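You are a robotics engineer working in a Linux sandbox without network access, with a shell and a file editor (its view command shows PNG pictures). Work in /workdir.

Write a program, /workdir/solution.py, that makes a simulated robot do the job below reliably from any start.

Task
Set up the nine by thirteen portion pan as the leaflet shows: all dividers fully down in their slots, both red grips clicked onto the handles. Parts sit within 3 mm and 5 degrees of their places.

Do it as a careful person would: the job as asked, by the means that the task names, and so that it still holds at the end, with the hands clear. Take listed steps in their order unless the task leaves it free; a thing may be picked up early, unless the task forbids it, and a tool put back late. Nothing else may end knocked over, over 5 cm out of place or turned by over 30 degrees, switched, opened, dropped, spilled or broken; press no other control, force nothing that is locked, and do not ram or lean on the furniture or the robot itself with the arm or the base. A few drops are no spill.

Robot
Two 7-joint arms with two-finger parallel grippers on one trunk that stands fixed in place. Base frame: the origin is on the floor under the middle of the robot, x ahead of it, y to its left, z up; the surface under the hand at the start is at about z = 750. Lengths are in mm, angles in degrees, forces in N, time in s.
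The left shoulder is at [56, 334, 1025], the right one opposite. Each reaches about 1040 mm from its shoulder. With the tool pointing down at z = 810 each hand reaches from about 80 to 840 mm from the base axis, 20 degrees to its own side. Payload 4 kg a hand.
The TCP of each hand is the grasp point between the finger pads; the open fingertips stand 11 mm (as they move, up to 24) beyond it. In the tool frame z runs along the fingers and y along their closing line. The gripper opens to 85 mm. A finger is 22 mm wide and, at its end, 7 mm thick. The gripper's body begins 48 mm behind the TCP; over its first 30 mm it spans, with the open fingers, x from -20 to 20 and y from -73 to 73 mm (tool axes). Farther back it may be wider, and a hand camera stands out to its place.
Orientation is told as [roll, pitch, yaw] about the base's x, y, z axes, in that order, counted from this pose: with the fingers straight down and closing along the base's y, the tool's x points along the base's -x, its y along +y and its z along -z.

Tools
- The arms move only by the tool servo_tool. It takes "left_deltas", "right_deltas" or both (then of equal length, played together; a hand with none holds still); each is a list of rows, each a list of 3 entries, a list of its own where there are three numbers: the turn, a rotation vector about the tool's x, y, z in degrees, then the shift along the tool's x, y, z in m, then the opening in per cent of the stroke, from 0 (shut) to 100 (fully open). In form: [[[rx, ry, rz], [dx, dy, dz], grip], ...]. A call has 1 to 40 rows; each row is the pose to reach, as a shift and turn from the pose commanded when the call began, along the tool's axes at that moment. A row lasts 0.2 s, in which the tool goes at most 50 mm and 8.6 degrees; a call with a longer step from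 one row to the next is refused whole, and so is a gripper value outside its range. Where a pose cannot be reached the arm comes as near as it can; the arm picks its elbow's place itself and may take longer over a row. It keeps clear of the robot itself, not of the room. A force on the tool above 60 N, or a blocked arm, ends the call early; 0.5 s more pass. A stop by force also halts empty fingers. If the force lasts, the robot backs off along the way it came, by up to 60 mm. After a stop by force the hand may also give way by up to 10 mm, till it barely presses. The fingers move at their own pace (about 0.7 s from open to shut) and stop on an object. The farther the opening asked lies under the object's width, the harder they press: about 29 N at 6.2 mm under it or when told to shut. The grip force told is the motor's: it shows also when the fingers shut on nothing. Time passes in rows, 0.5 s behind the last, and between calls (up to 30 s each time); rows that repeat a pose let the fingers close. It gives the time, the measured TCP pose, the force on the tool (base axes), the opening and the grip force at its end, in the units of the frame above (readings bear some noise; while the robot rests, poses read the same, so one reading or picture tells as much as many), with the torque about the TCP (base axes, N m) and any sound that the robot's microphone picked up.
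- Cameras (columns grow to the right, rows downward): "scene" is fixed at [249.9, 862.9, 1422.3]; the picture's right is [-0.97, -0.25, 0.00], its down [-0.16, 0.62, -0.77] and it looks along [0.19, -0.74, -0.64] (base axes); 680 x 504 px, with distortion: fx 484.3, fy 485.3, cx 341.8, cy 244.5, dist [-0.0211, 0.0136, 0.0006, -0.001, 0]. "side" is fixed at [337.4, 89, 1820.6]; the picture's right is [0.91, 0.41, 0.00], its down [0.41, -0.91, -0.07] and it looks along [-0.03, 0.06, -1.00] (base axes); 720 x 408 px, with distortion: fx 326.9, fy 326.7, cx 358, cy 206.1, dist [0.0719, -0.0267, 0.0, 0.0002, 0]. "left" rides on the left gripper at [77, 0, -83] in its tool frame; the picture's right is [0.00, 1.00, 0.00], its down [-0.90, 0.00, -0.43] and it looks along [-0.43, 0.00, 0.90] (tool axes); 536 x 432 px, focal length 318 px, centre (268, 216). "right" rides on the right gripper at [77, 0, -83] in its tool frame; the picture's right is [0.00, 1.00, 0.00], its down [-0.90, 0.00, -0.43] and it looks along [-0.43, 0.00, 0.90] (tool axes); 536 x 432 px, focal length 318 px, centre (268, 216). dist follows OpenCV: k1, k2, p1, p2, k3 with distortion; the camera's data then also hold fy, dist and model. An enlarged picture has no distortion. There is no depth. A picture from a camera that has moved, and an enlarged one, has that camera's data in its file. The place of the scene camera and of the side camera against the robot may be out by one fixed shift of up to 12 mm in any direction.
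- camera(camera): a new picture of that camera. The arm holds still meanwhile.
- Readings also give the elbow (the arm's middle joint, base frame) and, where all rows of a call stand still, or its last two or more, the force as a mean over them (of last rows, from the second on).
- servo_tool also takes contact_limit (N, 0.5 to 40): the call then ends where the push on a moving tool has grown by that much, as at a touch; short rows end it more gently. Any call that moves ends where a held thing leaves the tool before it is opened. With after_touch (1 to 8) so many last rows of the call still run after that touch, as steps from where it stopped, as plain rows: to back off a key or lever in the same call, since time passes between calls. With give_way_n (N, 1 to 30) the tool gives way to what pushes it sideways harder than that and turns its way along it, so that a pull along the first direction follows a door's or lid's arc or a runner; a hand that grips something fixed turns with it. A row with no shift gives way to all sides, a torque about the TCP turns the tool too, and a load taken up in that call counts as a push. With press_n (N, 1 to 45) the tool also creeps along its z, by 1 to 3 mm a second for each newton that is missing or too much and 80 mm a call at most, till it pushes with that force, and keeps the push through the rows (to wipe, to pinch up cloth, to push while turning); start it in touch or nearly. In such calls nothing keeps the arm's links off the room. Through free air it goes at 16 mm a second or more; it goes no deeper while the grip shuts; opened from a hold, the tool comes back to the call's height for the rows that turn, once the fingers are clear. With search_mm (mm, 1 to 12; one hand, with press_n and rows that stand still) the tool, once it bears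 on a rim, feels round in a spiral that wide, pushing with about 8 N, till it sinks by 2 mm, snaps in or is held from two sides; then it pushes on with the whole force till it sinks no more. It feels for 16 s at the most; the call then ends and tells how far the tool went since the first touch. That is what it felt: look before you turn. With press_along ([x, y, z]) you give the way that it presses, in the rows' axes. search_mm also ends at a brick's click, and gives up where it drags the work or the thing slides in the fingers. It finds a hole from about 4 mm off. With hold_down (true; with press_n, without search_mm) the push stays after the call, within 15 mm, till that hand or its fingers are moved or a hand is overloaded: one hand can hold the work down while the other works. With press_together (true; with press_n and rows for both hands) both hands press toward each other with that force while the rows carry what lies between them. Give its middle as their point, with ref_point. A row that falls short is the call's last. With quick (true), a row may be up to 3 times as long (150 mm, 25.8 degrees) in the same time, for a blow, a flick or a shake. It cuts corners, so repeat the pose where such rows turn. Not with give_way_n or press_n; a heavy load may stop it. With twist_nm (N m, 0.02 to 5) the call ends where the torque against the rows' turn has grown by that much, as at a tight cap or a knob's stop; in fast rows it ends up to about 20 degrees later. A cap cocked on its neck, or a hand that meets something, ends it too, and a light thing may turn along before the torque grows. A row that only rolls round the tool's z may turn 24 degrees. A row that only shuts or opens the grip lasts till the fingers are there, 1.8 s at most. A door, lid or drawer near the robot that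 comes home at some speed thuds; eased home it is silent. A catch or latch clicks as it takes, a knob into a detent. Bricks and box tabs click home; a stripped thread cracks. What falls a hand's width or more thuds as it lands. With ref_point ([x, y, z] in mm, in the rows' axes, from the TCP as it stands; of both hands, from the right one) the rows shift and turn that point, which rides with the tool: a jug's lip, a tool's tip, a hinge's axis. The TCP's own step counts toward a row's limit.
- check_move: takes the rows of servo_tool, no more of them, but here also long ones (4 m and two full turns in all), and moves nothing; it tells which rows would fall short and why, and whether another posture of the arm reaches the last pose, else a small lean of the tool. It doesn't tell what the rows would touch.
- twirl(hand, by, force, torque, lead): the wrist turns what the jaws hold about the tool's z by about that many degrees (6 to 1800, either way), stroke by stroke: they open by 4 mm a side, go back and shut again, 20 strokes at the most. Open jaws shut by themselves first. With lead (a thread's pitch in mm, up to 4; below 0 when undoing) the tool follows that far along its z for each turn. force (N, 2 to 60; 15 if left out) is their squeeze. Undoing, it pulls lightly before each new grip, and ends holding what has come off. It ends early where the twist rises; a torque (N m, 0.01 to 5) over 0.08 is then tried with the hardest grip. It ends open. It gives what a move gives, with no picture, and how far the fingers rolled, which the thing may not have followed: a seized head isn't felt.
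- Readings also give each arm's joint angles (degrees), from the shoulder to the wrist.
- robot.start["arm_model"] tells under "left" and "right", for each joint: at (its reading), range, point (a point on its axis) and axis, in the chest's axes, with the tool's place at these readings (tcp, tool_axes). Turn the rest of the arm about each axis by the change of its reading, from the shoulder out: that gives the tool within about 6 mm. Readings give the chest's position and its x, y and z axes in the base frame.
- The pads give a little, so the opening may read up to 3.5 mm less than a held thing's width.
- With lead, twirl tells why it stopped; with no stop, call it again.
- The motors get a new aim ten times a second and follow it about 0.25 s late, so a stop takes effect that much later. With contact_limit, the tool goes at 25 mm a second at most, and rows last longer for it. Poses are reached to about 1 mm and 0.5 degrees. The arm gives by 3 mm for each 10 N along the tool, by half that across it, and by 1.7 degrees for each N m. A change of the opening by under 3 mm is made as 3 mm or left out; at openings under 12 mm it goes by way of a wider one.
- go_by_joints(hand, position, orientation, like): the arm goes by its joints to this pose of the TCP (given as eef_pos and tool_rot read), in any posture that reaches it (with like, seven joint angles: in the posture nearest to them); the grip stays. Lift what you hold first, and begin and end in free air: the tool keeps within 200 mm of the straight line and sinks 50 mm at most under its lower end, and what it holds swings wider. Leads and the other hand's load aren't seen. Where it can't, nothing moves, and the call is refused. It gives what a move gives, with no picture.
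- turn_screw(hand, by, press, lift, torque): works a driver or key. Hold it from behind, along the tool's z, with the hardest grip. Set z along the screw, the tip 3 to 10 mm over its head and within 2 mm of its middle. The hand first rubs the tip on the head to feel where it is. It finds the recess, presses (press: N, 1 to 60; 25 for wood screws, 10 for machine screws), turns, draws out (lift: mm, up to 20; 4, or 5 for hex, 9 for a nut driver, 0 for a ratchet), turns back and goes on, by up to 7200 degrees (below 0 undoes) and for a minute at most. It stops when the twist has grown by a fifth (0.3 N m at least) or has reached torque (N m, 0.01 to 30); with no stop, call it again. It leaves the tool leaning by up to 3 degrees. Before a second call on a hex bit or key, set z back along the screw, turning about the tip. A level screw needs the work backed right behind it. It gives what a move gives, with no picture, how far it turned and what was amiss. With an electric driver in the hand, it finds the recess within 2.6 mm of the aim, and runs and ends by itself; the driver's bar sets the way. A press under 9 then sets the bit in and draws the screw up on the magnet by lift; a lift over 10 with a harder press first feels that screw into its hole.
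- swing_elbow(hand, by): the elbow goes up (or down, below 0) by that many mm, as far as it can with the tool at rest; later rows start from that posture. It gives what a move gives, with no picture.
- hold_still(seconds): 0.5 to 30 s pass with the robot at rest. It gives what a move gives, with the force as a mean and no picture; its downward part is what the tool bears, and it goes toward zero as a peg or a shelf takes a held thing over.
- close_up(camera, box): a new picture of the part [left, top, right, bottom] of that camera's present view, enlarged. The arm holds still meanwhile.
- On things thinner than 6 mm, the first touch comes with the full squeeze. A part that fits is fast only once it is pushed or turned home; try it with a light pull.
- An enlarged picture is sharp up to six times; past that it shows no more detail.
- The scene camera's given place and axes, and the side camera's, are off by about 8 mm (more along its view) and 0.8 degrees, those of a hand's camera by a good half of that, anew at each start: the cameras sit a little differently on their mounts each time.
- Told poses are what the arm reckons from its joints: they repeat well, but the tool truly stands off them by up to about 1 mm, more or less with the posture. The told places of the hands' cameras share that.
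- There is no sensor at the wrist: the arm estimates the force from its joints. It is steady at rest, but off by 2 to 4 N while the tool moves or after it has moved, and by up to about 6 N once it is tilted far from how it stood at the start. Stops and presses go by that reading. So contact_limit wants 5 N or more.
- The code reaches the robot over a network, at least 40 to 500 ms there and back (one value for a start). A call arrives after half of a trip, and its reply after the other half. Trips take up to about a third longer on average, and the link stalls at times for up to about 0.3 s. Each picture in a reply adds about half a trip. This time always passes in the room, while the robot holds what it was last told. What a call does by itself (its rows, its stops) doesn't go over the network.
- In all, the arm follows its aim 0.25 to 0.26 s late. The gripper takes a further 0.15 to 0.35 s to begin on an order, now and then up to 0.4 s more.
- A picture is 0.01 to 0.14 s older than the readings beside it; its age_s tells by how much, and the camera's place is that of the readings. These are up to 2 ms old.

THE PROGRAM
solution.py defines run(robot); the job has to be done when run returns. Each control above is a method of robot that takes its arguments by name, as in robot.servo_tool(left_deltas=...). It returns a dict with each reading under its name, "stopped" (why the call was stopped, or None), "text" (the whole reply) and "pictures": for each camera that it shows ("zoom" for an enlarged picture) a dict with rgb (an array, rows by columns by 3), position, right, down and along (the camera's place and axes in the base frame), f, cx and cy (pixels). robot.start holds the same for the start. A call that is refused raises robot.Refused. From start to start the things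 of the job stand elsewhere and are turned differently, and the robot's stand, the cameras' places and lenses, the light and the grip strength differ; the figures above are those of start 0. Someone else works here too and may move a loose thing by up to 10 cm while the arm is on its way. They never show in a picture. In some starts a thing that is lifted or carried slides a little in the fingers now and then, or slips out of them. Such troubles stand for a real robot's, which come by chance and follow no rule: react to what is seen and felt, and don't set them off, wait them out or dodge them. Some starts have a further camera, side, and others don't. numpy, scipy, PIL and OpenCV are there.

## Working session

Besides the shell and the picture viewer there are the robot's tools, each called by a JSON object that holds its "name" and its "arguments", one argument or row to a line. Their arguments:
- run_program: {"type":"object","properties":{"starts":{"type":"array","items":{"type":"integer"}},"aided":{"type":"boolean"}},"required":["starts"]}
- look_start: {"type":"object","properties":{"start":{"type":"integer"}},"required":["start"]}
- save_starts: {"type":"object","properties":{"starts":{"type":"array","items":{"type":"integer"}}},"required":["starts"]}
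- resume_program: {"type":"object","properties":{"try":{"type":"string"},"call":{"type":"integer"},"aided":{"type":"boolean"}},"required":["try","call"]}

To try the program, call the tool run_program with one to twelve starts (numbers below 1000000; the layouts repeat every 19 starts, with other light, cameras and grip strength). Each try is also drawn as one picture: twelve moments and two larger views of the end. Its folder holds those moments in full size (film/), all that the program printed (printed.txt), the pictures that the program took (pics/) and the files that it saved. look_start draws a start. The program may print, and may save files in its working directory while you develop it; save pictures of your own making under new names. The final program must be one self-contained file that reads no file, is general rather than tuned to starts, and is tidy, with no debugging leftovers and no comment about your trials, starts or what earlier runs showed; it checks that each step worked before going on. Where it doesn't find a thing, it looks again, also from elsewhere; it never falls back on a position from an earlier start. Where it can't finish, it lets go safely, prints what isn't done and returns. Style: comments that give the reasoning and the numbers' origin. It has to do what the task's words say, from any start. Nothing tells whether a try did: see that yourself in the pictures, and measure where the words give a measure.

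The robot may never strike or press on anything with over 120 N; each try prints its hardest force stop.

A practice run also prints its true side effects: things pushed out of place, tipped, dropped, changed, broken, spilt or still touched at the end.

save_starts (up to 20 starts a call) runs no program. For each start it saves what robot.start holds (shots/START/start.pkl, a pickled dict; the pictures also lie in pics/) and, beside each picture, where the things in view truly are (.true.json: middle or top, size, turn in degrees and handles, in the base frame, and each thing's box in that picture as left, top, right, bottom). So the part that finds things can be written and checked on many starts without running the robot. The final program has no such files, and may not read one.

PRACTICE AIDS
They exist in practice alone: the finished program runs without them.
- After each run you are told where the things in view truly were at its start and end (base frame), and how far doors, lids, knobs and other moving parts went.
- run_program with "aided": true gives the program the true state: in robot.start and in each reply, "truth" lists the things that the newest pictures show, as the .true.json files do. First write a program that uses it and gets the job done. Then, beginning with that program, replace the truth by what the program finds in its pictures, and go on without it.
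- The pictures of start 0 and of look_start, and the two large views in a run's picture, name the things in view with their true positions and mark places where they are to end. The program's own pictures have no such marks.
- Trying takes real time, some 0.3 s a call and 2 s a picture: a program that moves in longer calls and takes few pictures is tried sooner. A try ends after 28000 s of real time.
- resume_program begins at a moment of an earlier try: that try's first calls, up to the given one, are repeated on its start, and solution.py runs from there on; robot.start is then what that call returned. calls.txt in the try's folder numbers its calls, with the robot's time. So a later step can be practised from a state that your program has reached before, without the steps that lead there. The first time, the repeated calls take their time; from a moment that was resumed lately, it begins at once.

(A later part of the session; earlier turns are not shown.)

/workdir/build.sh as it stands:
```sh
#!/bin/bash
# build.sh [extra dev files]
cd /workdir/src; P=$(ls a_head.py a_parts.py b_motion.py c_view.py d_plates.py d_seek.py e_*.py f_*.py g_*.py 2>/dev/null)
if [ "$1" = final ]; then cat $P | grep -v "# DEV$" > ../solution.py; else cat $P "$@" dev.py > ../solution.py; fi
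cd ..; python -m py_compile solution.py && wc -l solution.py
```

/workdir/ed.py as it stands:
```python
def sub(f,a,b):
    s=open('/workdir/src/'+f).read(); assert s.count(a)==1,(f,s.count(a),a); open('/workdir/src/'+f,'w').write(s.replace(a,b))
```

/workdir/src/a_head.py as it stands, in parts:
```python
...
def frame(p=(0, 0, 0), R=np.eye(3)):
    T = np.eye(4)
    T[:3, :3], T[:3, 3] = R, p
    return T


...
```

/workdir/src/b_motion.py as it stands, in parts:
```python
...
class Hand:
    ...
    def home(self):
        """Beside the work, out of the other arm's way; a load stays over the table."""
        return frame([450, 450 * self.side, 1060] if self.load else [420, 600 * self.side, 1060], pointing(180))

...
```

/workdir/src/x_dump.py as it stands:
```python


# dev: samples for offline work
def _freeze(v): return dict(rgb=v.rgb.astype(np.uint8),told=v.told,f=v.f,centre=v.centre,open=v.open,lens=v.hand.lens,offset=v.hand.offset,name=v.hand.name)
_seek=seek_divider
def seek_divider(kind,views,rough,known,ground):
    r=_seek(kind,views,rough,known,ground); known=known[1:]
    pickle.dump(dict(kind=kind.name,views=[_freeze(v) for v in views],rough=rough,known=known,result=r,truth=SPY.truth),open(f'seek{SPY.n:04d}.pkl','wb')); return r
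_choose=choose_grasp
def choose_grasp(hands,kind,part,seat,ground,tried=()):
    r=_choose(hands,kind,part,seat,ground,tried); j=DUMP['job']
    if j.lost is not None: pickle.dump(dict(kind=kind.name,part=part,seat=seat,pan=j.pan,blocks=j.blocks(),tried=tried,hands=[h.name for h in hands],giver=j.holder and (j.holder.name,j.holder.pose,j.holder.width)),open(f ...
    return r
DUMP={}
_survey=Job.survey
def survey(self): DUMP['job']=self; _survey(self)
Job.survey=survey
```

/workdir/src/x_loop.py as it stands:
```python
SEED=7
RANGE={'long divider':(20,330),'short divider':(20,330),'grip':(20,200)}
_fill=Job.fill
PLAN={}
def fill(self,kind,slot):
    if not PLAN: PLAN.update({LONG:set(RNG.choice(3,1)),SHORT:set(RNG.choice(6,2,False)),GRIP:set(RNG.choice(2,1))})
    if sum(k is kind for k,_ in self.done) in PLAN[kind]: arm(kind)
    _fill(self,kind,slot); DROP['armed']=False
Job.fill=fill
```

{"name": "resume_program", "arguments": {
  "try": "035_start321",
  "call": 553
}}

```text
start 321: the program ran to its end; ended at 1265 s after 6 calls; force stops 0; side effects: pan short6 is still touched; picture: runs/040_start321/film.png
truly, at the start (base frame, mm): portion pan middle [595.0, 93.0, 789.0], turned -90.0 degrees; long divider middle [545.0, 426.0, 793.0], turned 0.0 degrees; long divider middle [545.0, 386.0, 793.0], turned 0.0 degrees; long divider middle [545.0, 346.0, 793.0], turned 0.0 degrees; short divider middle [487.0, -157.0, 793.0], turned 0.0 degrees; short divider middle [487.0, -187.0, 793.0], turned 0.0 degrees; short divider middle [487.0, -217.0, 793.0], turned 0.0 degrees; short divider middle [487.0, -247.0, 793.0], turned 0.0 degrees; short divider middle [487.0, -277.0, 793.0], turned 0.0 degrees; short divider middle [487.0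, -307.0, 793.0], turned 0.0 degrees; silicone grip middle [409.0, 116.0, 771.0], turned -91.0 degrees; silicone grip middle [407.0, -64.0, 771.0], turned -37.0 degrees; long divider holder middle [545.0, 386.0, 773.0], turned -90.0 degrees; beech pastry board middle [545.0, 71.0, 756.0], turned -90.0 degrees; short divider holder middle [487.0, -232.0, 773.0], turned -90.0 degrees; pan leaflet middle [850.0, 116.0, 883.0], turned -92.0 degrees
truly, at the end (base frame, mm): portion pan middle [595.0, 93.0, 789.0], turned -90.0 degrees; long divider middle [538.0, 93.0, 789.0], turned -90.0 degrees; long divider middle [596.0, 93.0, 789.0], turned -90.0 degrees; long divider middle [653.0, 93.0, 789.0], turned -90.0 degrees; short divider middle [596.0, 211.0, 789.0], turned 0.0 degrees; short divider middle [596.0, 164.0, 789.0], turned 0.0 degrees; short divider middle [596.0, 117.0, 789.0], turned 0.0 degrees; short divider middle [596.0, 69.0, 789.0], turned 0.0 degrees; short divider middle [595.0, 22.0, 789.0], turned 0.0 degrees; short divider middle [598.0, 141.0, 862.0], turned -31.0 degrees; silicone grip middle [409.0, 116.0, 771.0], turned -90.0 degrees; silicone grip middle [420.0, 242.0, 771.0], turned -30.0 degrees; beech pastry board middle [545.0, 71.0, 756.0], turned -90.0 degrees; pan leaflet middle [850.0, 116.0, 883.0], turned -92.0 degrees; long divider holder middle [545.0, 386.0, 773.0], turned -90.0 degrees; short divider holder middle [490.0, -230.0, 773.0], turned -91.0 degrees
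move {'opening': 0} False stopped in row 1 (left hand): the held thing left the tool; the commanded pose is now the measured one 1.9 35.2
move {'rest': 3} True None 1.9 38.4
right holds short divider 1.9 left holds None
```

```bash
cd /workdir && python - <<'EOF'
from ed import sub
sub('b_motion.py','frame([450, 450 * self.side, 1060] if self.load','frame([520, 450 * self.side, 1060] if self.load')
EOF
sed -i 's/^SEED=7/SEED=8/' src/x_loop.py; rm -rf old/src_041; cp -r src old/src_041; ./build.sh x_dump.py x_force.py x_loop.py
```

```text
2421 solution.py
```

{"name": "run_program", "arguments": {
  "starts": [189,190,191,192,193,194,195,196,197,198],
  "aided": true
}}

```text
start 189: the program ran to its end; ended at 1591 s after 672 calls; force stops 0; side effects: none; picture: runs/041_start189/film.png
truly, at the start (base frame, mm): portion pan middle [507.0, 190.0, 789.0], turned -90.0 degrees; long divider middle [457.0, 523.0, 793.0], turned 0.0 degrees; long divider middle [457.0, 483.0, 793.0], turned 0.0 degrees; long divider middle [457.0, 443.0, 793.0], turned 0.0 degrees; short divider middle [399.0, -60.0, 793.0], turned 0.0 degrees; short divider middle [399.0, -90.0, 793.0], turned 0.0 degrees; short divider middle [399.0, -120.0, 793.0], turned 0.0 degrees; short divider middle [399.0, -150.0, 793.0], turned 0.0 degrees; short divider middle [399.0, -180.0, 793.0], turned 0.0 degrees; short divider middle [399.0, -210.0, 793.0], turned 0.0 degrees; silicone grip middle [306.0, 273.0, 771.0], turned 127.0 degrees; silicone grip middle [314.0, 134.0, 771.0], turned -29.0 degrees; long divider holder middle [457.0, 483.0, 773.0], turned -90.0 degrees; short divider holder middle [399.0, -135.0, 773.0], turned -90.0 degrees; pan leaflet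 middle [770.0, 132.0, 883.0], turned -92.0 degrees; beech pastry board middle [457.0, 168.0, 756.0], turned -90.0 degrees
truly, at the end (base frame, mm): portion pan middle [508.0, 190.0, 789.0], turned -90.0 degrees; long divider middle [451.0, 190.0, 789.0], turned -90.0 degrees; long divider middle [508.0, 190.0, 789.0], turned -90.0 degrees; long divider middle [565.0, 190.0, 789.0], turned -90.0 degrees; short divider middle [508.0, 308.0, 789.0], turned 0.0 degrees; short divider middle [508.0, 261.0, 789.0], turned 0.0 degrees; short divider middle [508.0, 213.0, 789.0], turned 0.0 degrees; short divider middle [509.0, 166.0, 789.0], turned 0.0 degrees; short divider middle [509.0, 119.0, 789.0], turned 0.0 degrees; short divider middle [509.0, 72.0, 789.0], turned 0.0 degrees; silicone grip middle [508.0, 390.0, 812.0], turned 90.0 degrees; silicone grip middle [508.0, -10.0, 812.0], turned -90.0 degrees; long divider holder middle [457.0, 485.0, 773.0], turned -90.0 degrees; plastic measure middle [510.0, -534.0, 753.0], turned 178.0 degrees; plastic measure middle [670.0, -642.0, 753.0], turned -5.0 degrees; plastic measure middle [690.0, -510.0, 752.0], turned 10.0 degrees
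a long divider slipped out of the left hand; trying again
a short divider slipped out of the left hand; trying again
a short divider slipped out of the right hand; trying again
the grip is no longer where it was; trying again
a grip slipped out of the left hand; trying again
All nine dividers are down in their slots and both grips have clicked on.

start 190: the program ran to its end; ended at 2079 s after 815 calls; force stops 0; side effects: none; picture: runs/041_start190/film.png
truly, at the start (base frame, mm): portion pan middle [448.0, 162.0, 789.0], turned -89.0 degrees; long divider middle [392.0, 494.0, 793.0], turned 1.0 degrees; long divider middle [393.0, 454.0, 793.0], turned 1.0 degrees; long divider middle [394.0, 414.0, 793.0], turned 1.0 degrees; short divider middle [345.0, -90.0, 793.0], turned 1.0 degrees; short divider middle [345.0, -120.0, 793.0], turned 1.0 degrees; short divider middle [346.0, -150.0, 793.0], turned 1.0 degrees; short divider middle [346.0, -180.0, 793.0], turned 1.0 degrees; short divider middle [347.0, -210.0, 793.0], turned 1.0 degrees; short divider middle [347.0, -240.0, 793.0], turned 1.0 degrees; silicone grip middle [260.0, 293.0, 771.0], turned -131.0 degrees; silicone grip middle [250.0, 74.0, 771.0], turned -130.0 degrees; long divider holder middle [393.0, 454.0, 773.0], turned -89.0 degrees; short divider holder middle [346.0, -165.0, 773.0], turned -89.0 degrees; pan leaflet middle [741.0, 198.0, 883.0], turned -99.0 degrees; beech pastry board middle [399.0, 139.0, 756.0], turned -89.0 degrees
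truly, at the end (base frame, mm): portion pan middle [447.0, 163.0, 789.0], turned -89.0 degrees; long divider middle [390.0, 163.0, 789.0], turned 90.0 degrees; long divider middle [447.0, 163.0, 789.0], turned -90.0 degrees; long divider middle [505.0, 164.0, 789.0], turned -90.0 degrees; short divider middle [446.0, 281.0, 789.0], turned 1.0 degrees; short divider middle [447.0, 234.0, 789.0], turned 1.0 degrees; short divider middle [447.0, 187.0, 789.0], turned 1.0 degrees; short divider middle [448.0, 140.0, 789.0], turned 1.0 degrees; short divider middle [448.0, 93.0, 789.0], turned -179.0 degrees; short divider middle [449.0, 46.0, 789.0], turned 1.0 degrees; silicone grip middle [445.0, 363.0, 812.0], turned -89.0 degrees; silicone grip middle [449.0, -37.0, 812.0], turned -89.0 degrees; plastic measure middle [460.0, -584.0, 753.0], turned 178.0 degrees; long divider holder middle [393.0, 455.0, 773.0], turned -89.0 degrees; plastic measure middle [640.0, -561.0, 752.0], turned 10.0 degrees; plastic measure middle [620.0, -692.0, 753.0], turned -5.0 degrees
a long divider slipped out of the left hand; trying again
a long divider slipped out of the left hand; trying again
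a short divider slipped out of the left hand; trying again
a short divider slipped out of the right hand; trying again
a grip slipped out of the left hand; trying again
All nine dividers are down in their slots and both grips have clicked on.

start 191: the program ran to its end; ended at 1640 s after 736 calls; force stops 0; side effects: none; picture: runs/041_start191/film.png
truly, at the start (base frame, mm): portion pan middle [604.0, 19.0, 789.0], turned -90.0 degrees; long divider middle [554.0, 352.0, 793.0], turned 0.0 degrees; long divider middle [554.0, 312.0, 793.0], turned 0.0 degrees; long divider middle [554.0, 272.0, 793.0], turned 0.0 degrees; short divider middle [496.0, -231.0, 793.0], turned 0.0 degrees; short divider middle [496.0, -261.0, 793.0], turned 0.0 degrees; short divider middle [496.0, -291.0, 793.0], turned 0.0 degrees; short divider middle [496.0, -321.0, 793.0], turned 0.0 degrees; short divider middle [496.0, -351.0, 793.0], turned 0.0 degrees; short divider middle [496.0, -381.0, 793.0], turned 0.0 degrees; silicone grip middle [386.0, 35.0, 771.0], turned 167.0 degrees; silicone grip middle [419.0, -88.0, 771.0], turned 0.0 degrees; long divider holder middle [554.0, 312.0, 773.0], turned -90.0 degrees; short divider holder middle [496.0, -306.0, 773.0], turned -90.0 degrees; beech pastry board middle [554.0, -3.0, 756.0], turned -90.0 degrees
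truly, at the end (base frame, mm): portion pan middle [605.0, 16.0, 789.0], turned -89.0 degrees; long divider middle [548.0, 15.0, 789.0], turned -89.0 degrees; long divider middle [605.0, 16.0, 789.0], turned -89.0 degrees; long divider middle [662.0, 16.0, 789.0], turned -89.0 degrees; short divider middle [604.0, 133.0, 789.0], turned 1.0 degrees; short divider middle [604.0, 87.0, 789.0], turned 1.0 degrees; short divider middle [605.0, 40.0, 789.0], turned 1.0 degrees; short divider middle [605.0, -8.0, 789.0], turned 1.0 degrees; short divider middle [605.0, -55.0, 789.0], turned 1.0 degrees; short divider middle [606.0, -102.0, 789.0], turned 1.0 degrees; silicone grip middle [602.0, 216.0, 812.0], turned 91.0 degrees; silicone grip middle [607.0, -184.0, 812.0], turned -89.0 degrees; short divider holder middle [496.0, -306.0, 773.0], turned -90.0 degrees; long divider holder middle [555.0, 312.0, 773.0], turned -90.0 degrees
a long divider slipped out of the left hand; trying again
a long divider slipped out of the right hand; trying again
a short divider slipped out of the right hand; trying again
a short divider slipped out of the right hand; trying again
a short divider slipped out of the right hand; trying again
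a short divider slipped out of the right hand; trying again
a grip slipped out of the right hand; trying again
All nine dividers are down in their slots and both grips have clicked on.

start 192: the program ran to its end; ended at 2941 s after 1152 calls; force stops 0; side effects: none; picture: runs/041_start192/film.png
truly, at the start (base frame, mm): portion pan middle [492.0, 9.0, 789.0], turned -90.0 degrees; long divider middle [443.0, 342.0, 793.0], turned 0.0 degrees; long divider middle [443.0, 302.0, 793.0], turned 0.0 degrees; long divider middle [443.0, 262.0, 793.0], turned 0.0 degrees; short divider middle [383.0, -240.0, 793.0], turned 0.0 degrees; short divider middle [383.0, -270.0, 793.0], turned 0.0 degrees; short divider middle [383.0, -300.0, 793.0], turned 0.0 degrees; short divider middle [383.0, -330.0, 793.0], turned 0.0 degrees; short divider middle [383.0, -360.0, 793.0], turned 0.0 degrees; short divider middle [383.0, -390.0, 793.0], turned 0.0 degrees; silicone grip middle [288.0, 75.0, 771.0], turned 24.0 degrees; silicone grip middle [295.0, -31.0, 771.0], turned -100.0 degrees; pan leaflet middle [747.0, -23.0, 883.0], turned -90.0 degrees; beech pastry board middle [442.0, -13.0, 756.0], turned -90.0 degrees; short divider holder middle [383.0, -315.0, 773.0], turned -90.0 degrees; long divider holder middle [443.0, 302.0, 773.0], turned -90.0 degrees
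truly, at the end (base frame, mm): portion pan middle [492.0, 10.0, 789.0], turned -90.0 degrees; long divider middle [435.0, 10.0, 789.0], turned -90.0 degrees; long divider middle [493.0, 10.0, 789.0], turned -90.0 degrees; long divider middle [550.0, 10.0, 789.0], turned -90.0 degrees; short divider middle [493.0, 127.0, 789.0], turned 0.0 degrees; short divider middle [492.0, 80.0, 789.0], turned 0.0 degrees; short divider middle [492.0, 34.0, 789.0], turned 0.0 degrees; short divider middle [493.0, -14.0, 789.0], turned 0.0 degrees; short divider middle [492.0, -60.0, 789.0], turned 180.0 degrees; short divider middle [492.0, -108.0, 789.0], turned 0.0 degrees; silicone grip middle [493.0, 210.0, 812.0], turned 90.0 degrees; silicone grip middle [492.0, -190.0, 812.0], turned -90.0 degrees; plastic measure middle [510.0, -734.0, 753.0], turned 178.0 degrees; short divider holder middle [380.0, -317.0, 773.0], turned -89.0 degrees; long divider holder middle [443.0, 303.0, 773.0], turned -90.0 degrees
a long divider slipped out of the left hand; trying again
a short divider slipped out of the right hand; trying again
a short divider slipped out of the right hand; trying again
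the short divider can't be got into the open; trying again
the short divider is caught under something; trying again
the short divider is caught under something; trying again
a short divider slipped out of the right hand; trying again
the fingers missed the short divider; trying again
the fingers missed the short divider; trying again
a grip slipped out of the right hand; trying again
All nine dividers are down in their slots and both grips have clicked on.

start 193: the program ran to its end; ended at 1664 s after 621 calls; force stops 0; side effects: none; picture: runs/041_start193/film.png
truly, at the start (base frame, mm): portion pan middle [450.0, 94.0, 789.0], turned -90.0 degrees; long divider middle [400.0, 427.0, 793.0], turned 0.0 degrees; long divider middle [400.0, 387.0, 793.0], turned 0.0 degrees; long divider middle [400.0, 347.0, 793.0], turned 0.0 degrees; short divider middle [342.0, -156.0, 793.0], turned 0.0 degrees; short divider middle [342.0, -186.0, 793.0], turned 0.0 degrees; short divider middle [342.0, -216.0, 793.0], turned 0.0 degrees; short divider middle [342.0, -246.0, 793.0], turned 0.0 degrees; short divider middle [342.0, -276.0, 793.0], turned 0.0 degrees; short divider middle [343.0, -306.0, 793.0], turned 0.0 degrees; silicone grip middle [240.0, 180.0, 771.0], turned 140.0 degrees; silicone grip middle [253.0, 5.0, 771.0], turned 137.0 degrees; short divider holder middle [342.0, -231.0, 773.0], turned -90.0 degrees; beech pastry board middle [400.0, 72.0, 756.0], turned -90.0 degrees; long divider holder middle [400.0, 387.0, 773.0], turned -90.0 degrees; pan leaflet middle [744.0, 179.0, 883.0], turned -85.0 degrees
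truly, at the end (base frame, mm): portion pan middle [451.0, 93.0, 789.0], turned -90.0 degrees; long divider middle [394.0, 93.0, 789.0], turned -90.0 degrees; long divider middle [451.0, 93.0, 789.0], turned -90.0 degrees; long divider middle [508.0, 93.0, 789.0], turned -90.0 degrees; short divider middle [451.0, 211.0, 789.0], turned 0.0 degrees; short divider middle [451.0, 164.0, 789.0], turned 0.0 degrees; short divider middle [451.0, 116.0, 789.0], turned 0.0 degrees; short divider middle [452.0, 69.0, 789.0], turned 0.0 degrees; short divider middle [452.0, 22.0, 789.0], turned 0.0 degrees; short divider middle [451.0, -25.0, 789.0], turned 0.0 degrees; silicone grip middle [450.0, 293.0, 812.0], turned 90.0 degrees; silicone grip middle [451.0, -107.0, 812.0], turned 90.0 degrees; plastic measure middle [460.0, -584.0, 753.0], turned 178.0 degrees; long divider holder middle [400.0, 385.0, 773.0], turned -90.0 degrees; plastic measure middle [640.0, -560.0, 752.0], turned 10.0 degrees; plastic measure middle [620.0, -692.0, 753.0], turned -5.0 degrees
a long divider slipped out of the left hand; trying again
a short divider slipped out of the right hand; trying again
a short divider slipped out of the right hand; trying again
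a grip slipped out of the left hand; trying again
the grip was not found; trying again
the grip was not found; trying again
the grip was not found; trying again
the grip was not found; trying again
All nine dividers are down in their slots and both grips have clicked on.

start 194: the program ran to its end; ended at 1736 s after 792 calls; force stops 0; side effects: none; picture: runs/041_start194/film.png
truly, at the start (base frame, mm): portion pan middle [599.0, -41.0, 789.0], turned -90.0 degrees; long divider middle [549.0, 292.0, 793.0], turned 0.0 degrees; long divider middle [549.0, 252.0, 793.0], turned 0.0 degrees; long divider middle [549.0, 212.0, 793.0], turned 0.0 degrees; short divider middle [491.0, -291.0, 793.0], turned 0.0 degrees; short divider middle [491.0, -321.0, 793.0], turned 0.0 degrees; short divider middle [491.0, -351.0, 793.0], turned 0.0 degrees; short divider middle [491.0, -381.0, 793.0], turned 0.0 degrees; short divider middle [491.0, -411.0, 793.0], turned 0.0 degrees; short divider middle [491.0, -441.0, 793.0], turned 0.0 degrees; silicone grip middle [397.0, 99.0, 771.0], turned -16.0 degrees; silicone grip middle [448.0, -135.0, 771.0], turned 13.0 degrees; short divider holder middle [491.0, -366.0, 773.0], turned -90.0 degrees; beech pastry board middle [549.0, -63.0, 756.0], turned -90.0 degrees; long divider holder middle [549.0, 252.0, 773.0], turned -90.0 degrees; pan leaflet middle [862.0, -93.0, 883.0], turned -90.0 degrees
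truly, at the end (base frame, mm): portion pan middle [600.0, -41.0, 789.0], turned -90.0 degrees; long divider middle [543.0, -41.0, 789.0], turned -90.0 degrees; long divider middle [600.0, -41.0, 789.0], turned -90.0 degrees; long divider middle [657.0, -41.0, 789.0], turned -90.0 degrees; short divider middle [600.0, 77.0, 789.0], turned 0.0 degrees; short divider middle [600.0, 29.0, 789.0], turned 0.0 degrees; short divider middle [600.0, -17.0, 789.0], turned 0.0 degrees; short divider middle [600.0, -65.0, 789.0], turned 0.0 degrees; short divider middle [600.0, -112.0, 789.0], turned 0.0 degrees; short divider middle [599.0, -160.0, 789.0], turned 0.0 degrees; silicone grip middle [600.0, 159.0, 812.0], turned -90.0 degrees; silicone grip middle [600.0, -241.0, 812.0], turned 90.0 degrees; short divider holder middle [487.0, -393.0, 773.0], turned -90.0 degrees; plastic measure middle [610.0, -734.0, 753.0], turned 178.0 degrees
a long divider slipped out of the left hand; trying again
a short divider slipped out of the right hand; trying again
a short divider slipped out of the right hand; trying again
a short divider slipped out of the right hand; trying again
a short divider slipped out of the right hand; trying again
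a grip slipped out of the left hand; trying again
a grip slipped out of the left hand; trying again
All nine dividers are down in their slots and both grips have clicked on.

start 195: the program ran to its end; ended at 1373 s after 542 calls; force stops 0; side effects: none; picture: runs/041_start195/film.png
truly, at the start (base frame, mm): portion pan middle [498.0, 203.0, 789.0], turned -89.0 degrees; long divider middle [444.0, 535.0, 793.0], turned 1.0 degrees; long divider middle [444.0, 495.0, 793.0], turned 1.0 degrees; long divider middle [445.0, 455.0, 793.0], turned 1.0 degrees; short divider middle [394.0, -49.0, 793.0], turned 1.0 degrees; short divider middle [394.0, -79.0, 793.0], turned 1.0 degrees; short divider middle [394.0, -109.0, 793.0], turned 1.0 degrees; short divider middle [395.0, -139.0, 793.0], turned 1.0 degrees; short divider middle [395.0, -169.0, 793.0], turned 1.0 degrees; short divider middle [396.0, -199.0, 793.0], turned 1.0 degrees; silicone grip middle [317.0, 246.0, 771.0], turned -44.0 degrees; silicone grip middle [302.0, 56.0, 771.0], turned -176.0 degrees; short divider holder middle [395.0, -124.0, 773.0], turned -89.0 degrees; long divider holder middle [444.0, 495.0, 773.0], turned -89.0 degrees; beech pastry board middle [449.0, 180.0, 756.0], turned -89.0 degrees; pan leaflet middle [773.0, 181.0, 883.0], turned -96.0 degrees
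truly, at the end (base frame, mm): portion pan middle [499.0, 202.0, 789.0], turned -89.0 degrees; long divider middle [442.0, 202.0, 789.0], turned -89.0 degrees; long divider middle [499.0, 202.0, 789.0], turned -89.0 degrees; long divider middle [556.0, 203.0, 789.0], turned -89.0 degrees; short divider middle [497.0, 320.0, 789.0], turned 1.0 degrees; short divider middle [498.0, 273.0, 789.0], turned 1.0 degrees; short divider middle [499.0, 226.0, 789.0], turned 1.0 degrees; short divider middle [499.0, 178.0, 789.0], turned 1.0 degrees; short divider middle [499.0, 131.0, 789.0], turned 1.0 degrees; short divider middle [501.0, 84.0, 789.0], turned 1.0 degrees; silicone grip middle [496.0, 402.0, 812.0], turned -89.0 degrees; silicone grip middle [501.0, 2.0, 812.0], turned -89.0 degrees; long divider holder middle [444.0, 495.0, 773.0], turned -89.0 degrees; plastic measure middle [510.0, -534.0, 753.0], turned 178.0 degrees; plastic measure middle [670.0, -642.0, 753.0], turned -5.0 degrees; plastic measure middle [690.0, -510.0, 752.0], turned 10.0 degrees
a long divider slipped out of the left hand; trying again
a short divider slipped out of the left hand; trying again
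a short divider slipped out of the right hand; trying again
a grip slipped out of the left hand; trying again
All nine dividers are down in their slots and both grips have clicked on.

start 196: the program ran to its end; ended at 1228 s after 567 calls; force stops 0; side effects: none; picture: runs/041_start196/film.png
truly, at the start (base frame, mm): portion pan middle [595.0, 34.0, 789.0], turned -90.0 degrees; long divider middle [547.0, 367.0, 793.0], turned 0.0 degrees; long divider middle [547.0, 327.0, 793.0], turned 0.0 degrees; long divider middle [547.0, 287.0, 793.0], turned 0.0 degrees; short divider middle [486.0, -215.0, 793.0], turned 0.0 degrees; short divider middle [485.0, -245.0, 793.0], turned 0.0 degrees; short divider middle [485.0, -275.0, 793.0], turned 0.0 degrees; short divider middle [485.0, -305.0, 793.0], turned 0.0 degrees; short divider middle [485.0, -335.0, 793.0], turned 0.0 degrees; short divider middle [485.0, -365.0, 793.0], turned 0.0 degrees; silicone grip middle [386.0, 134.0, 771.0], turned 17.0 degrees; silicone grip middle [418.0, -19.0, 771.0], turned -59.0 degrees; short divider holder middle [485.0, -290.0, 773.0], turned -90.0 degrees; long divider holder middle [547.0, 327.0, 773.0], turned -90.0 degrees; beech pastry board middle [545.0, 12.0, 756.0], turned -90.0 degrees
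truly, at the end (base frame, mm): portion pan middle [596.0, 34.0, 789.0], turned -90.0 degrees; long divider middle [539.0, 35.0, 789.0], turned -90.0 degrees; long divider middle [597.0, 34.0, 789.0], turned 90.0 degrees; long divider middle [654.0, 34.0, 789.0], turned -90.0 degrees; short divider middle [597.0, 153.0, 789.0], turned 0.0 degrees; short divider middle [597.0, 105.0, 789.0], turned -1.0 degrees; short divider middle [597.0, 58.0, 789.0], turned 0.0 degrees; short divider middle [597.0, 11.0, 789.0], turned 180.0 degrees; short divider middle [596.0, -36.0, 789.0], turned 0.0 degrees; short divider middle [596.0, -83.0, 789.0], turned 0.0 degrees; silicone grip middle [598.0, 234.0, 812.0], turned 90.0 degrees; silicone grip middle [595.0, -166.0, 812.0], turned -91.0 degrees; plastic measure middle [610.0, -684.0, 753.0], turned 178.0 degrees; long divider holder middle [547.0, 327.0, 773.0], turned -90.0 degrees; short divider holder middle [485.0, -291.0, 773.0], turned -90.0 degrees
a long divider slipped out of the left hand; trying again
a short divider slipped out of the right hand; trying again
a short divider slipped out of the right hand; trying again
a grip slipped out of the right hand; trying again
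All nine dividers are down in their slots and both grips have clicked on.

start 197: the program ran to its end; ended at 1955 s after 755 calls; force stops 0; side effects: none; picture: runs/041_start197/film.png
truly, at the start (base frame, mm): portion pan middle [498.0, 48.0, 789.0], turned -89.0 degrees; long divider middle [443.0, 380.0, 793.0], turned 1.0 degrees; long divider middle [444.0, 340.0, 793.0], turned 1.0 degrees; long divider middle [444.0, 300.0, 793.0], turned 1.0 degrees; short divider middle [393.0, -204.0, 793.0], turned 1.0 degrees; short divider middle [393.0, -234.0, 793.0], turned 1.0 degrees; short divider middle [393.0, -264.0, 793.0], turned 1.0 degrees; short divider middle [394.0, -294.0, 793.0], turned 1.0 degrees; short divider middle [394.0, -324.0, 793.0], turned 1.0 degrees; short divider middle [395.0, -354.0, 793.0], turned 1.0 degrees; silicone grip middle [275.0, 124.0, 771.0], turned 1.0 degrees; silicone grip middle [294.0, -141.0, 771.0], turned -128.0 degrees; short divider holder middle [394.0, -279.0, 773.0], turned -89.0 degrees; beech pastry board middle [448.0, 25.0, 756.0], turned -89.0 degrees; long divider holder middle [444.0, 340.0, 773.0], turned -89.0 degrees; pan leaflet middle [787.0, 37.0, 883.0], turned -92.0 degrees
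truly, at the end (base frame, mm): portion pan middle [497.0, 48.0, 789.0], turned -89.0 degrees; long divider middle [440.0, 47.0, 789.0], turned -89.0 degrees; long divider middle [498.0, 48.0, 789.0], turned 91.0 degrees; long divider middle [555.0, 49.0, 789.0], turned -89.0 degrees; short divider middle [496.0, 166.0, 789.0], turned 1.0 degrees; short divider middle [497.0, 119.0, 789.0], turned 1.0 degrees; short divider middle [497.0, 72.0, 789.0], turned 1.0 degrees; short divider middle [497.0, 24.0, 789.0], turned 1.0 degrees; short divider middle [499.0, -23.0, 789.0], turned 1.0 degrees; short divider middle [500.0, -69.0, 789.0], turned -179.0 degrees; silicone grip middle [494.0, 248.0, 812.0], turned 91.0 degrees; silicone grip middle [500.0, -152.0, 812.0], turned -89.0 degrees; plastic measure middle [510.0, -684.0, 753.0], turned 178.0 degrees; long divider holder middle [444.0, 341.0, 773.0], turned -89.0 degrees; plastic measure middle [690.0, -660.0, 752.0], turned 10.0 degrees; plastic measure middle [670.0, -792.0, 753.0], turned -5.0 degrees
a long divider slipped out of the left hand; trying again
a short divider slipped out of the right hand; trying again
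a short divider slipped out of the right hand; trying again
a grip slipped out of the left hand; trying again
All nine dividers are down in their slots and both grips have clicked on.

start 198: the program ran to its end; ended at 3218 s after 1043 calls; force stops 0; side effects: none; picture: runs/041_start198/film.png
truly, at the start (base frame, mm): portion pan middle [446.0, 0.0, 789.0], turned -90.0 degrees; long divider middle [396.0, 333.0, 793.0], turned 0.0 degrees; long divider middle [396.0, 293.0, 793.0], turned 0.0 degrees; long divider middle [396.0, 253.0, 793.0], turned 0.0 degrees; short divider middle [338.0, -250.0, 793.0], turned 0.0 degrees; short divider middle [338.0, -280.0, 793.0], turned 0.0 degrees; short divider middle [338.0, -310.0, 793.0], turned 0.0 degrees; short divider middle [338.0, -340.0, 793.0], turned 0.0 degrees; short divider middle [338.0, -370.0, 793.0], turned 0.0 degrees; short divider middle [338.0, -400.0, 793.0], turned 0.0 degrees; silicone grip middle [222.0, 71.0, 771.0], turned -11.0 degrees; silicone grip middle [241.0, -101.0, 771.0], turned -159.0 degrees; beech pastry board middle [396.0, -22.0, 756.0], turned -90.0 degrees; short divider holder middle [338.0, -325.0, 773.0], turned -90.0 degrees; long divider holder middle [396.0, 293.0, 773.0], turned -90.0 degrees; pan leaflet middle [726.0, 9.0, 883.0], turned -82.0 degrees
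truly, at the end (base frame, mm): portion pan middle [446.0, 0.0, 789.0], turned -90.0 degrees; long divider middle [389.0, 0.0, 789.0], turned -90.0 degrees; long divider middle [447.0, 1.0, 789.0], turned 90.0 degrees; long divider middle [504.0, 0.0, 789.0], turned -90.0 degrees; short divider middle [447.0, 118.0, 789.0], turned 0.0 degrees; short divider middle [447.0, 71.0, 789.0], turned 0.0 degrees; short divider middle [447.0, 24.0, 789.0], turned 0.0 degrees; short divider middle [446.0, -23.0, 789.0], turned 0.0 degrees; short divider middle [447.0, -70.0, 789.0], turned 0.0 degrees; short divider middle [446.0, -118.0, 789.0], turned 0.0 degrees; silicone grip middle [446.0, 200.0, 812.0], turned -90.0 degrees; silicone grip middle [446.0, -200.0, 812.0], turned -90.0 degrees; plastic measure middle [460.0, -734.0, 753.0], turned 178.0 degrees; short divider holder middle [338.0, -317.0, 773.0], turned -89.0 degrees; long divider holder middle [401.0, 304.0, 773.0], turned -95.0 degrees; plastic measure middle [620.0, -842.0, 753.0], turned -5.0 degrees
a long divider slipped out of the left hand; trying again
the long divider is caught under something; trying again
the long divider can't be got into the open; trying again
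a long divider slipped out of the left hand; trying again
a short divider slipped out of the right hand; trying again
a short divider slipped out of the right hand; trying again
a grip slipped out of the right hand; trying again
All nine dividers are down in their slots and both grips have clicked on.
```

```bash
cd /workdir && ls && wc -l src/* && cat build.sh && cat key.sh && ls tries 2>/dev/null | tail -5
```

```text
__pycache__
build.sh
e1.py
e2.py
e3.py
e4.py
e5.py
e6.py
e7.py
e8.py
ed.py
held
key.sh
lg.sh
lint.py
ln.sh
off.py
old
peek.py
pics
pk.py
replay.py
rp.py
runs
sheet.py
shots
solution.py
src
start0
t10.py
t11.py
t12.py
t13.py
t14.py
t15.py
t16.py
t17.py
t18.py
t19.py
t2.py
t20.py
t21.py
t22.py
t23.py
t24.py
t25.py
t26.py
t27.py
t28.py
t29.py
t3.py
t30.py
t31.py
t32.py
t33.py
t34.py
t35.py
t36.py
t37.py
t38.py
t39.py
t4.py
t40.py
t41.py
t42.py
t43.py
t44.py
t45.py
t46.py
t47.py
t48.py
t49.py
t5.py
t50.py
t51.py
t52.py
t53.py
t6.py
t7.py
t8.py
t9.py
txt.py
txt2.py
v
   120 src/a_head.py
   152 src/a_parts.py
   308 src/b_motion.py
   232 src/c_view.py
   188 src/d_plates.py
    99 src/d_seek.py
    47 src/dev.py
   153 src/e_grips.py
   321 src/f_plan.py
   750 src/g_job.py
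    16 src/x_data.py
    17 src/x_dump.py
    25 src/x_force.py
    16 src/x_hand.py
     9 src/x_loop.py
    32 src/x_pair.py
    56 src/x_pinch.py
    18 src/x_raise.py
  2559 total
#!/bin/bash
# build.sh [extra dev files]
cd /workdir/src; P=$(ls a_head.py a_parts.py b_motion.py c_view.py d_plates.py d_seek.py e_*.py f_*.py g_*.py 2>/dev/null)
if [ "$1" = final ]; then cat $P | grep -v "# DEV$" > ../solution.py; else cat $P "$@" dev.py > ../solution.py; fi
cd ..; python -m py_compile solution.py && wc -l solution.py
#!/bin/bash
# key.sh run [from] [to]: key lines, each with the last call number before it
awk '/^   #/{n=$1} /^(WAY OUT \[a|CHECK|SEEN|PICK|DRAG|HELD|PASS|FORCED|CAUGHT|Trace|Stopped|clicks)|again|Error/{print n, $0}' runs/$1/log.txt | sed -E "s/ divider//; s/'//g; s/; trying again/ !!/; s/ +/ /g; s/\[ /[/g; s/ \]/]/g; s/: / /g; s/,//g" | grep -v -E "PICK (long|short) .* 79[23].[0-9]?\] .roll 0" | sed -n "${2:-1},${3:-200}p" | cut -c1-130
```

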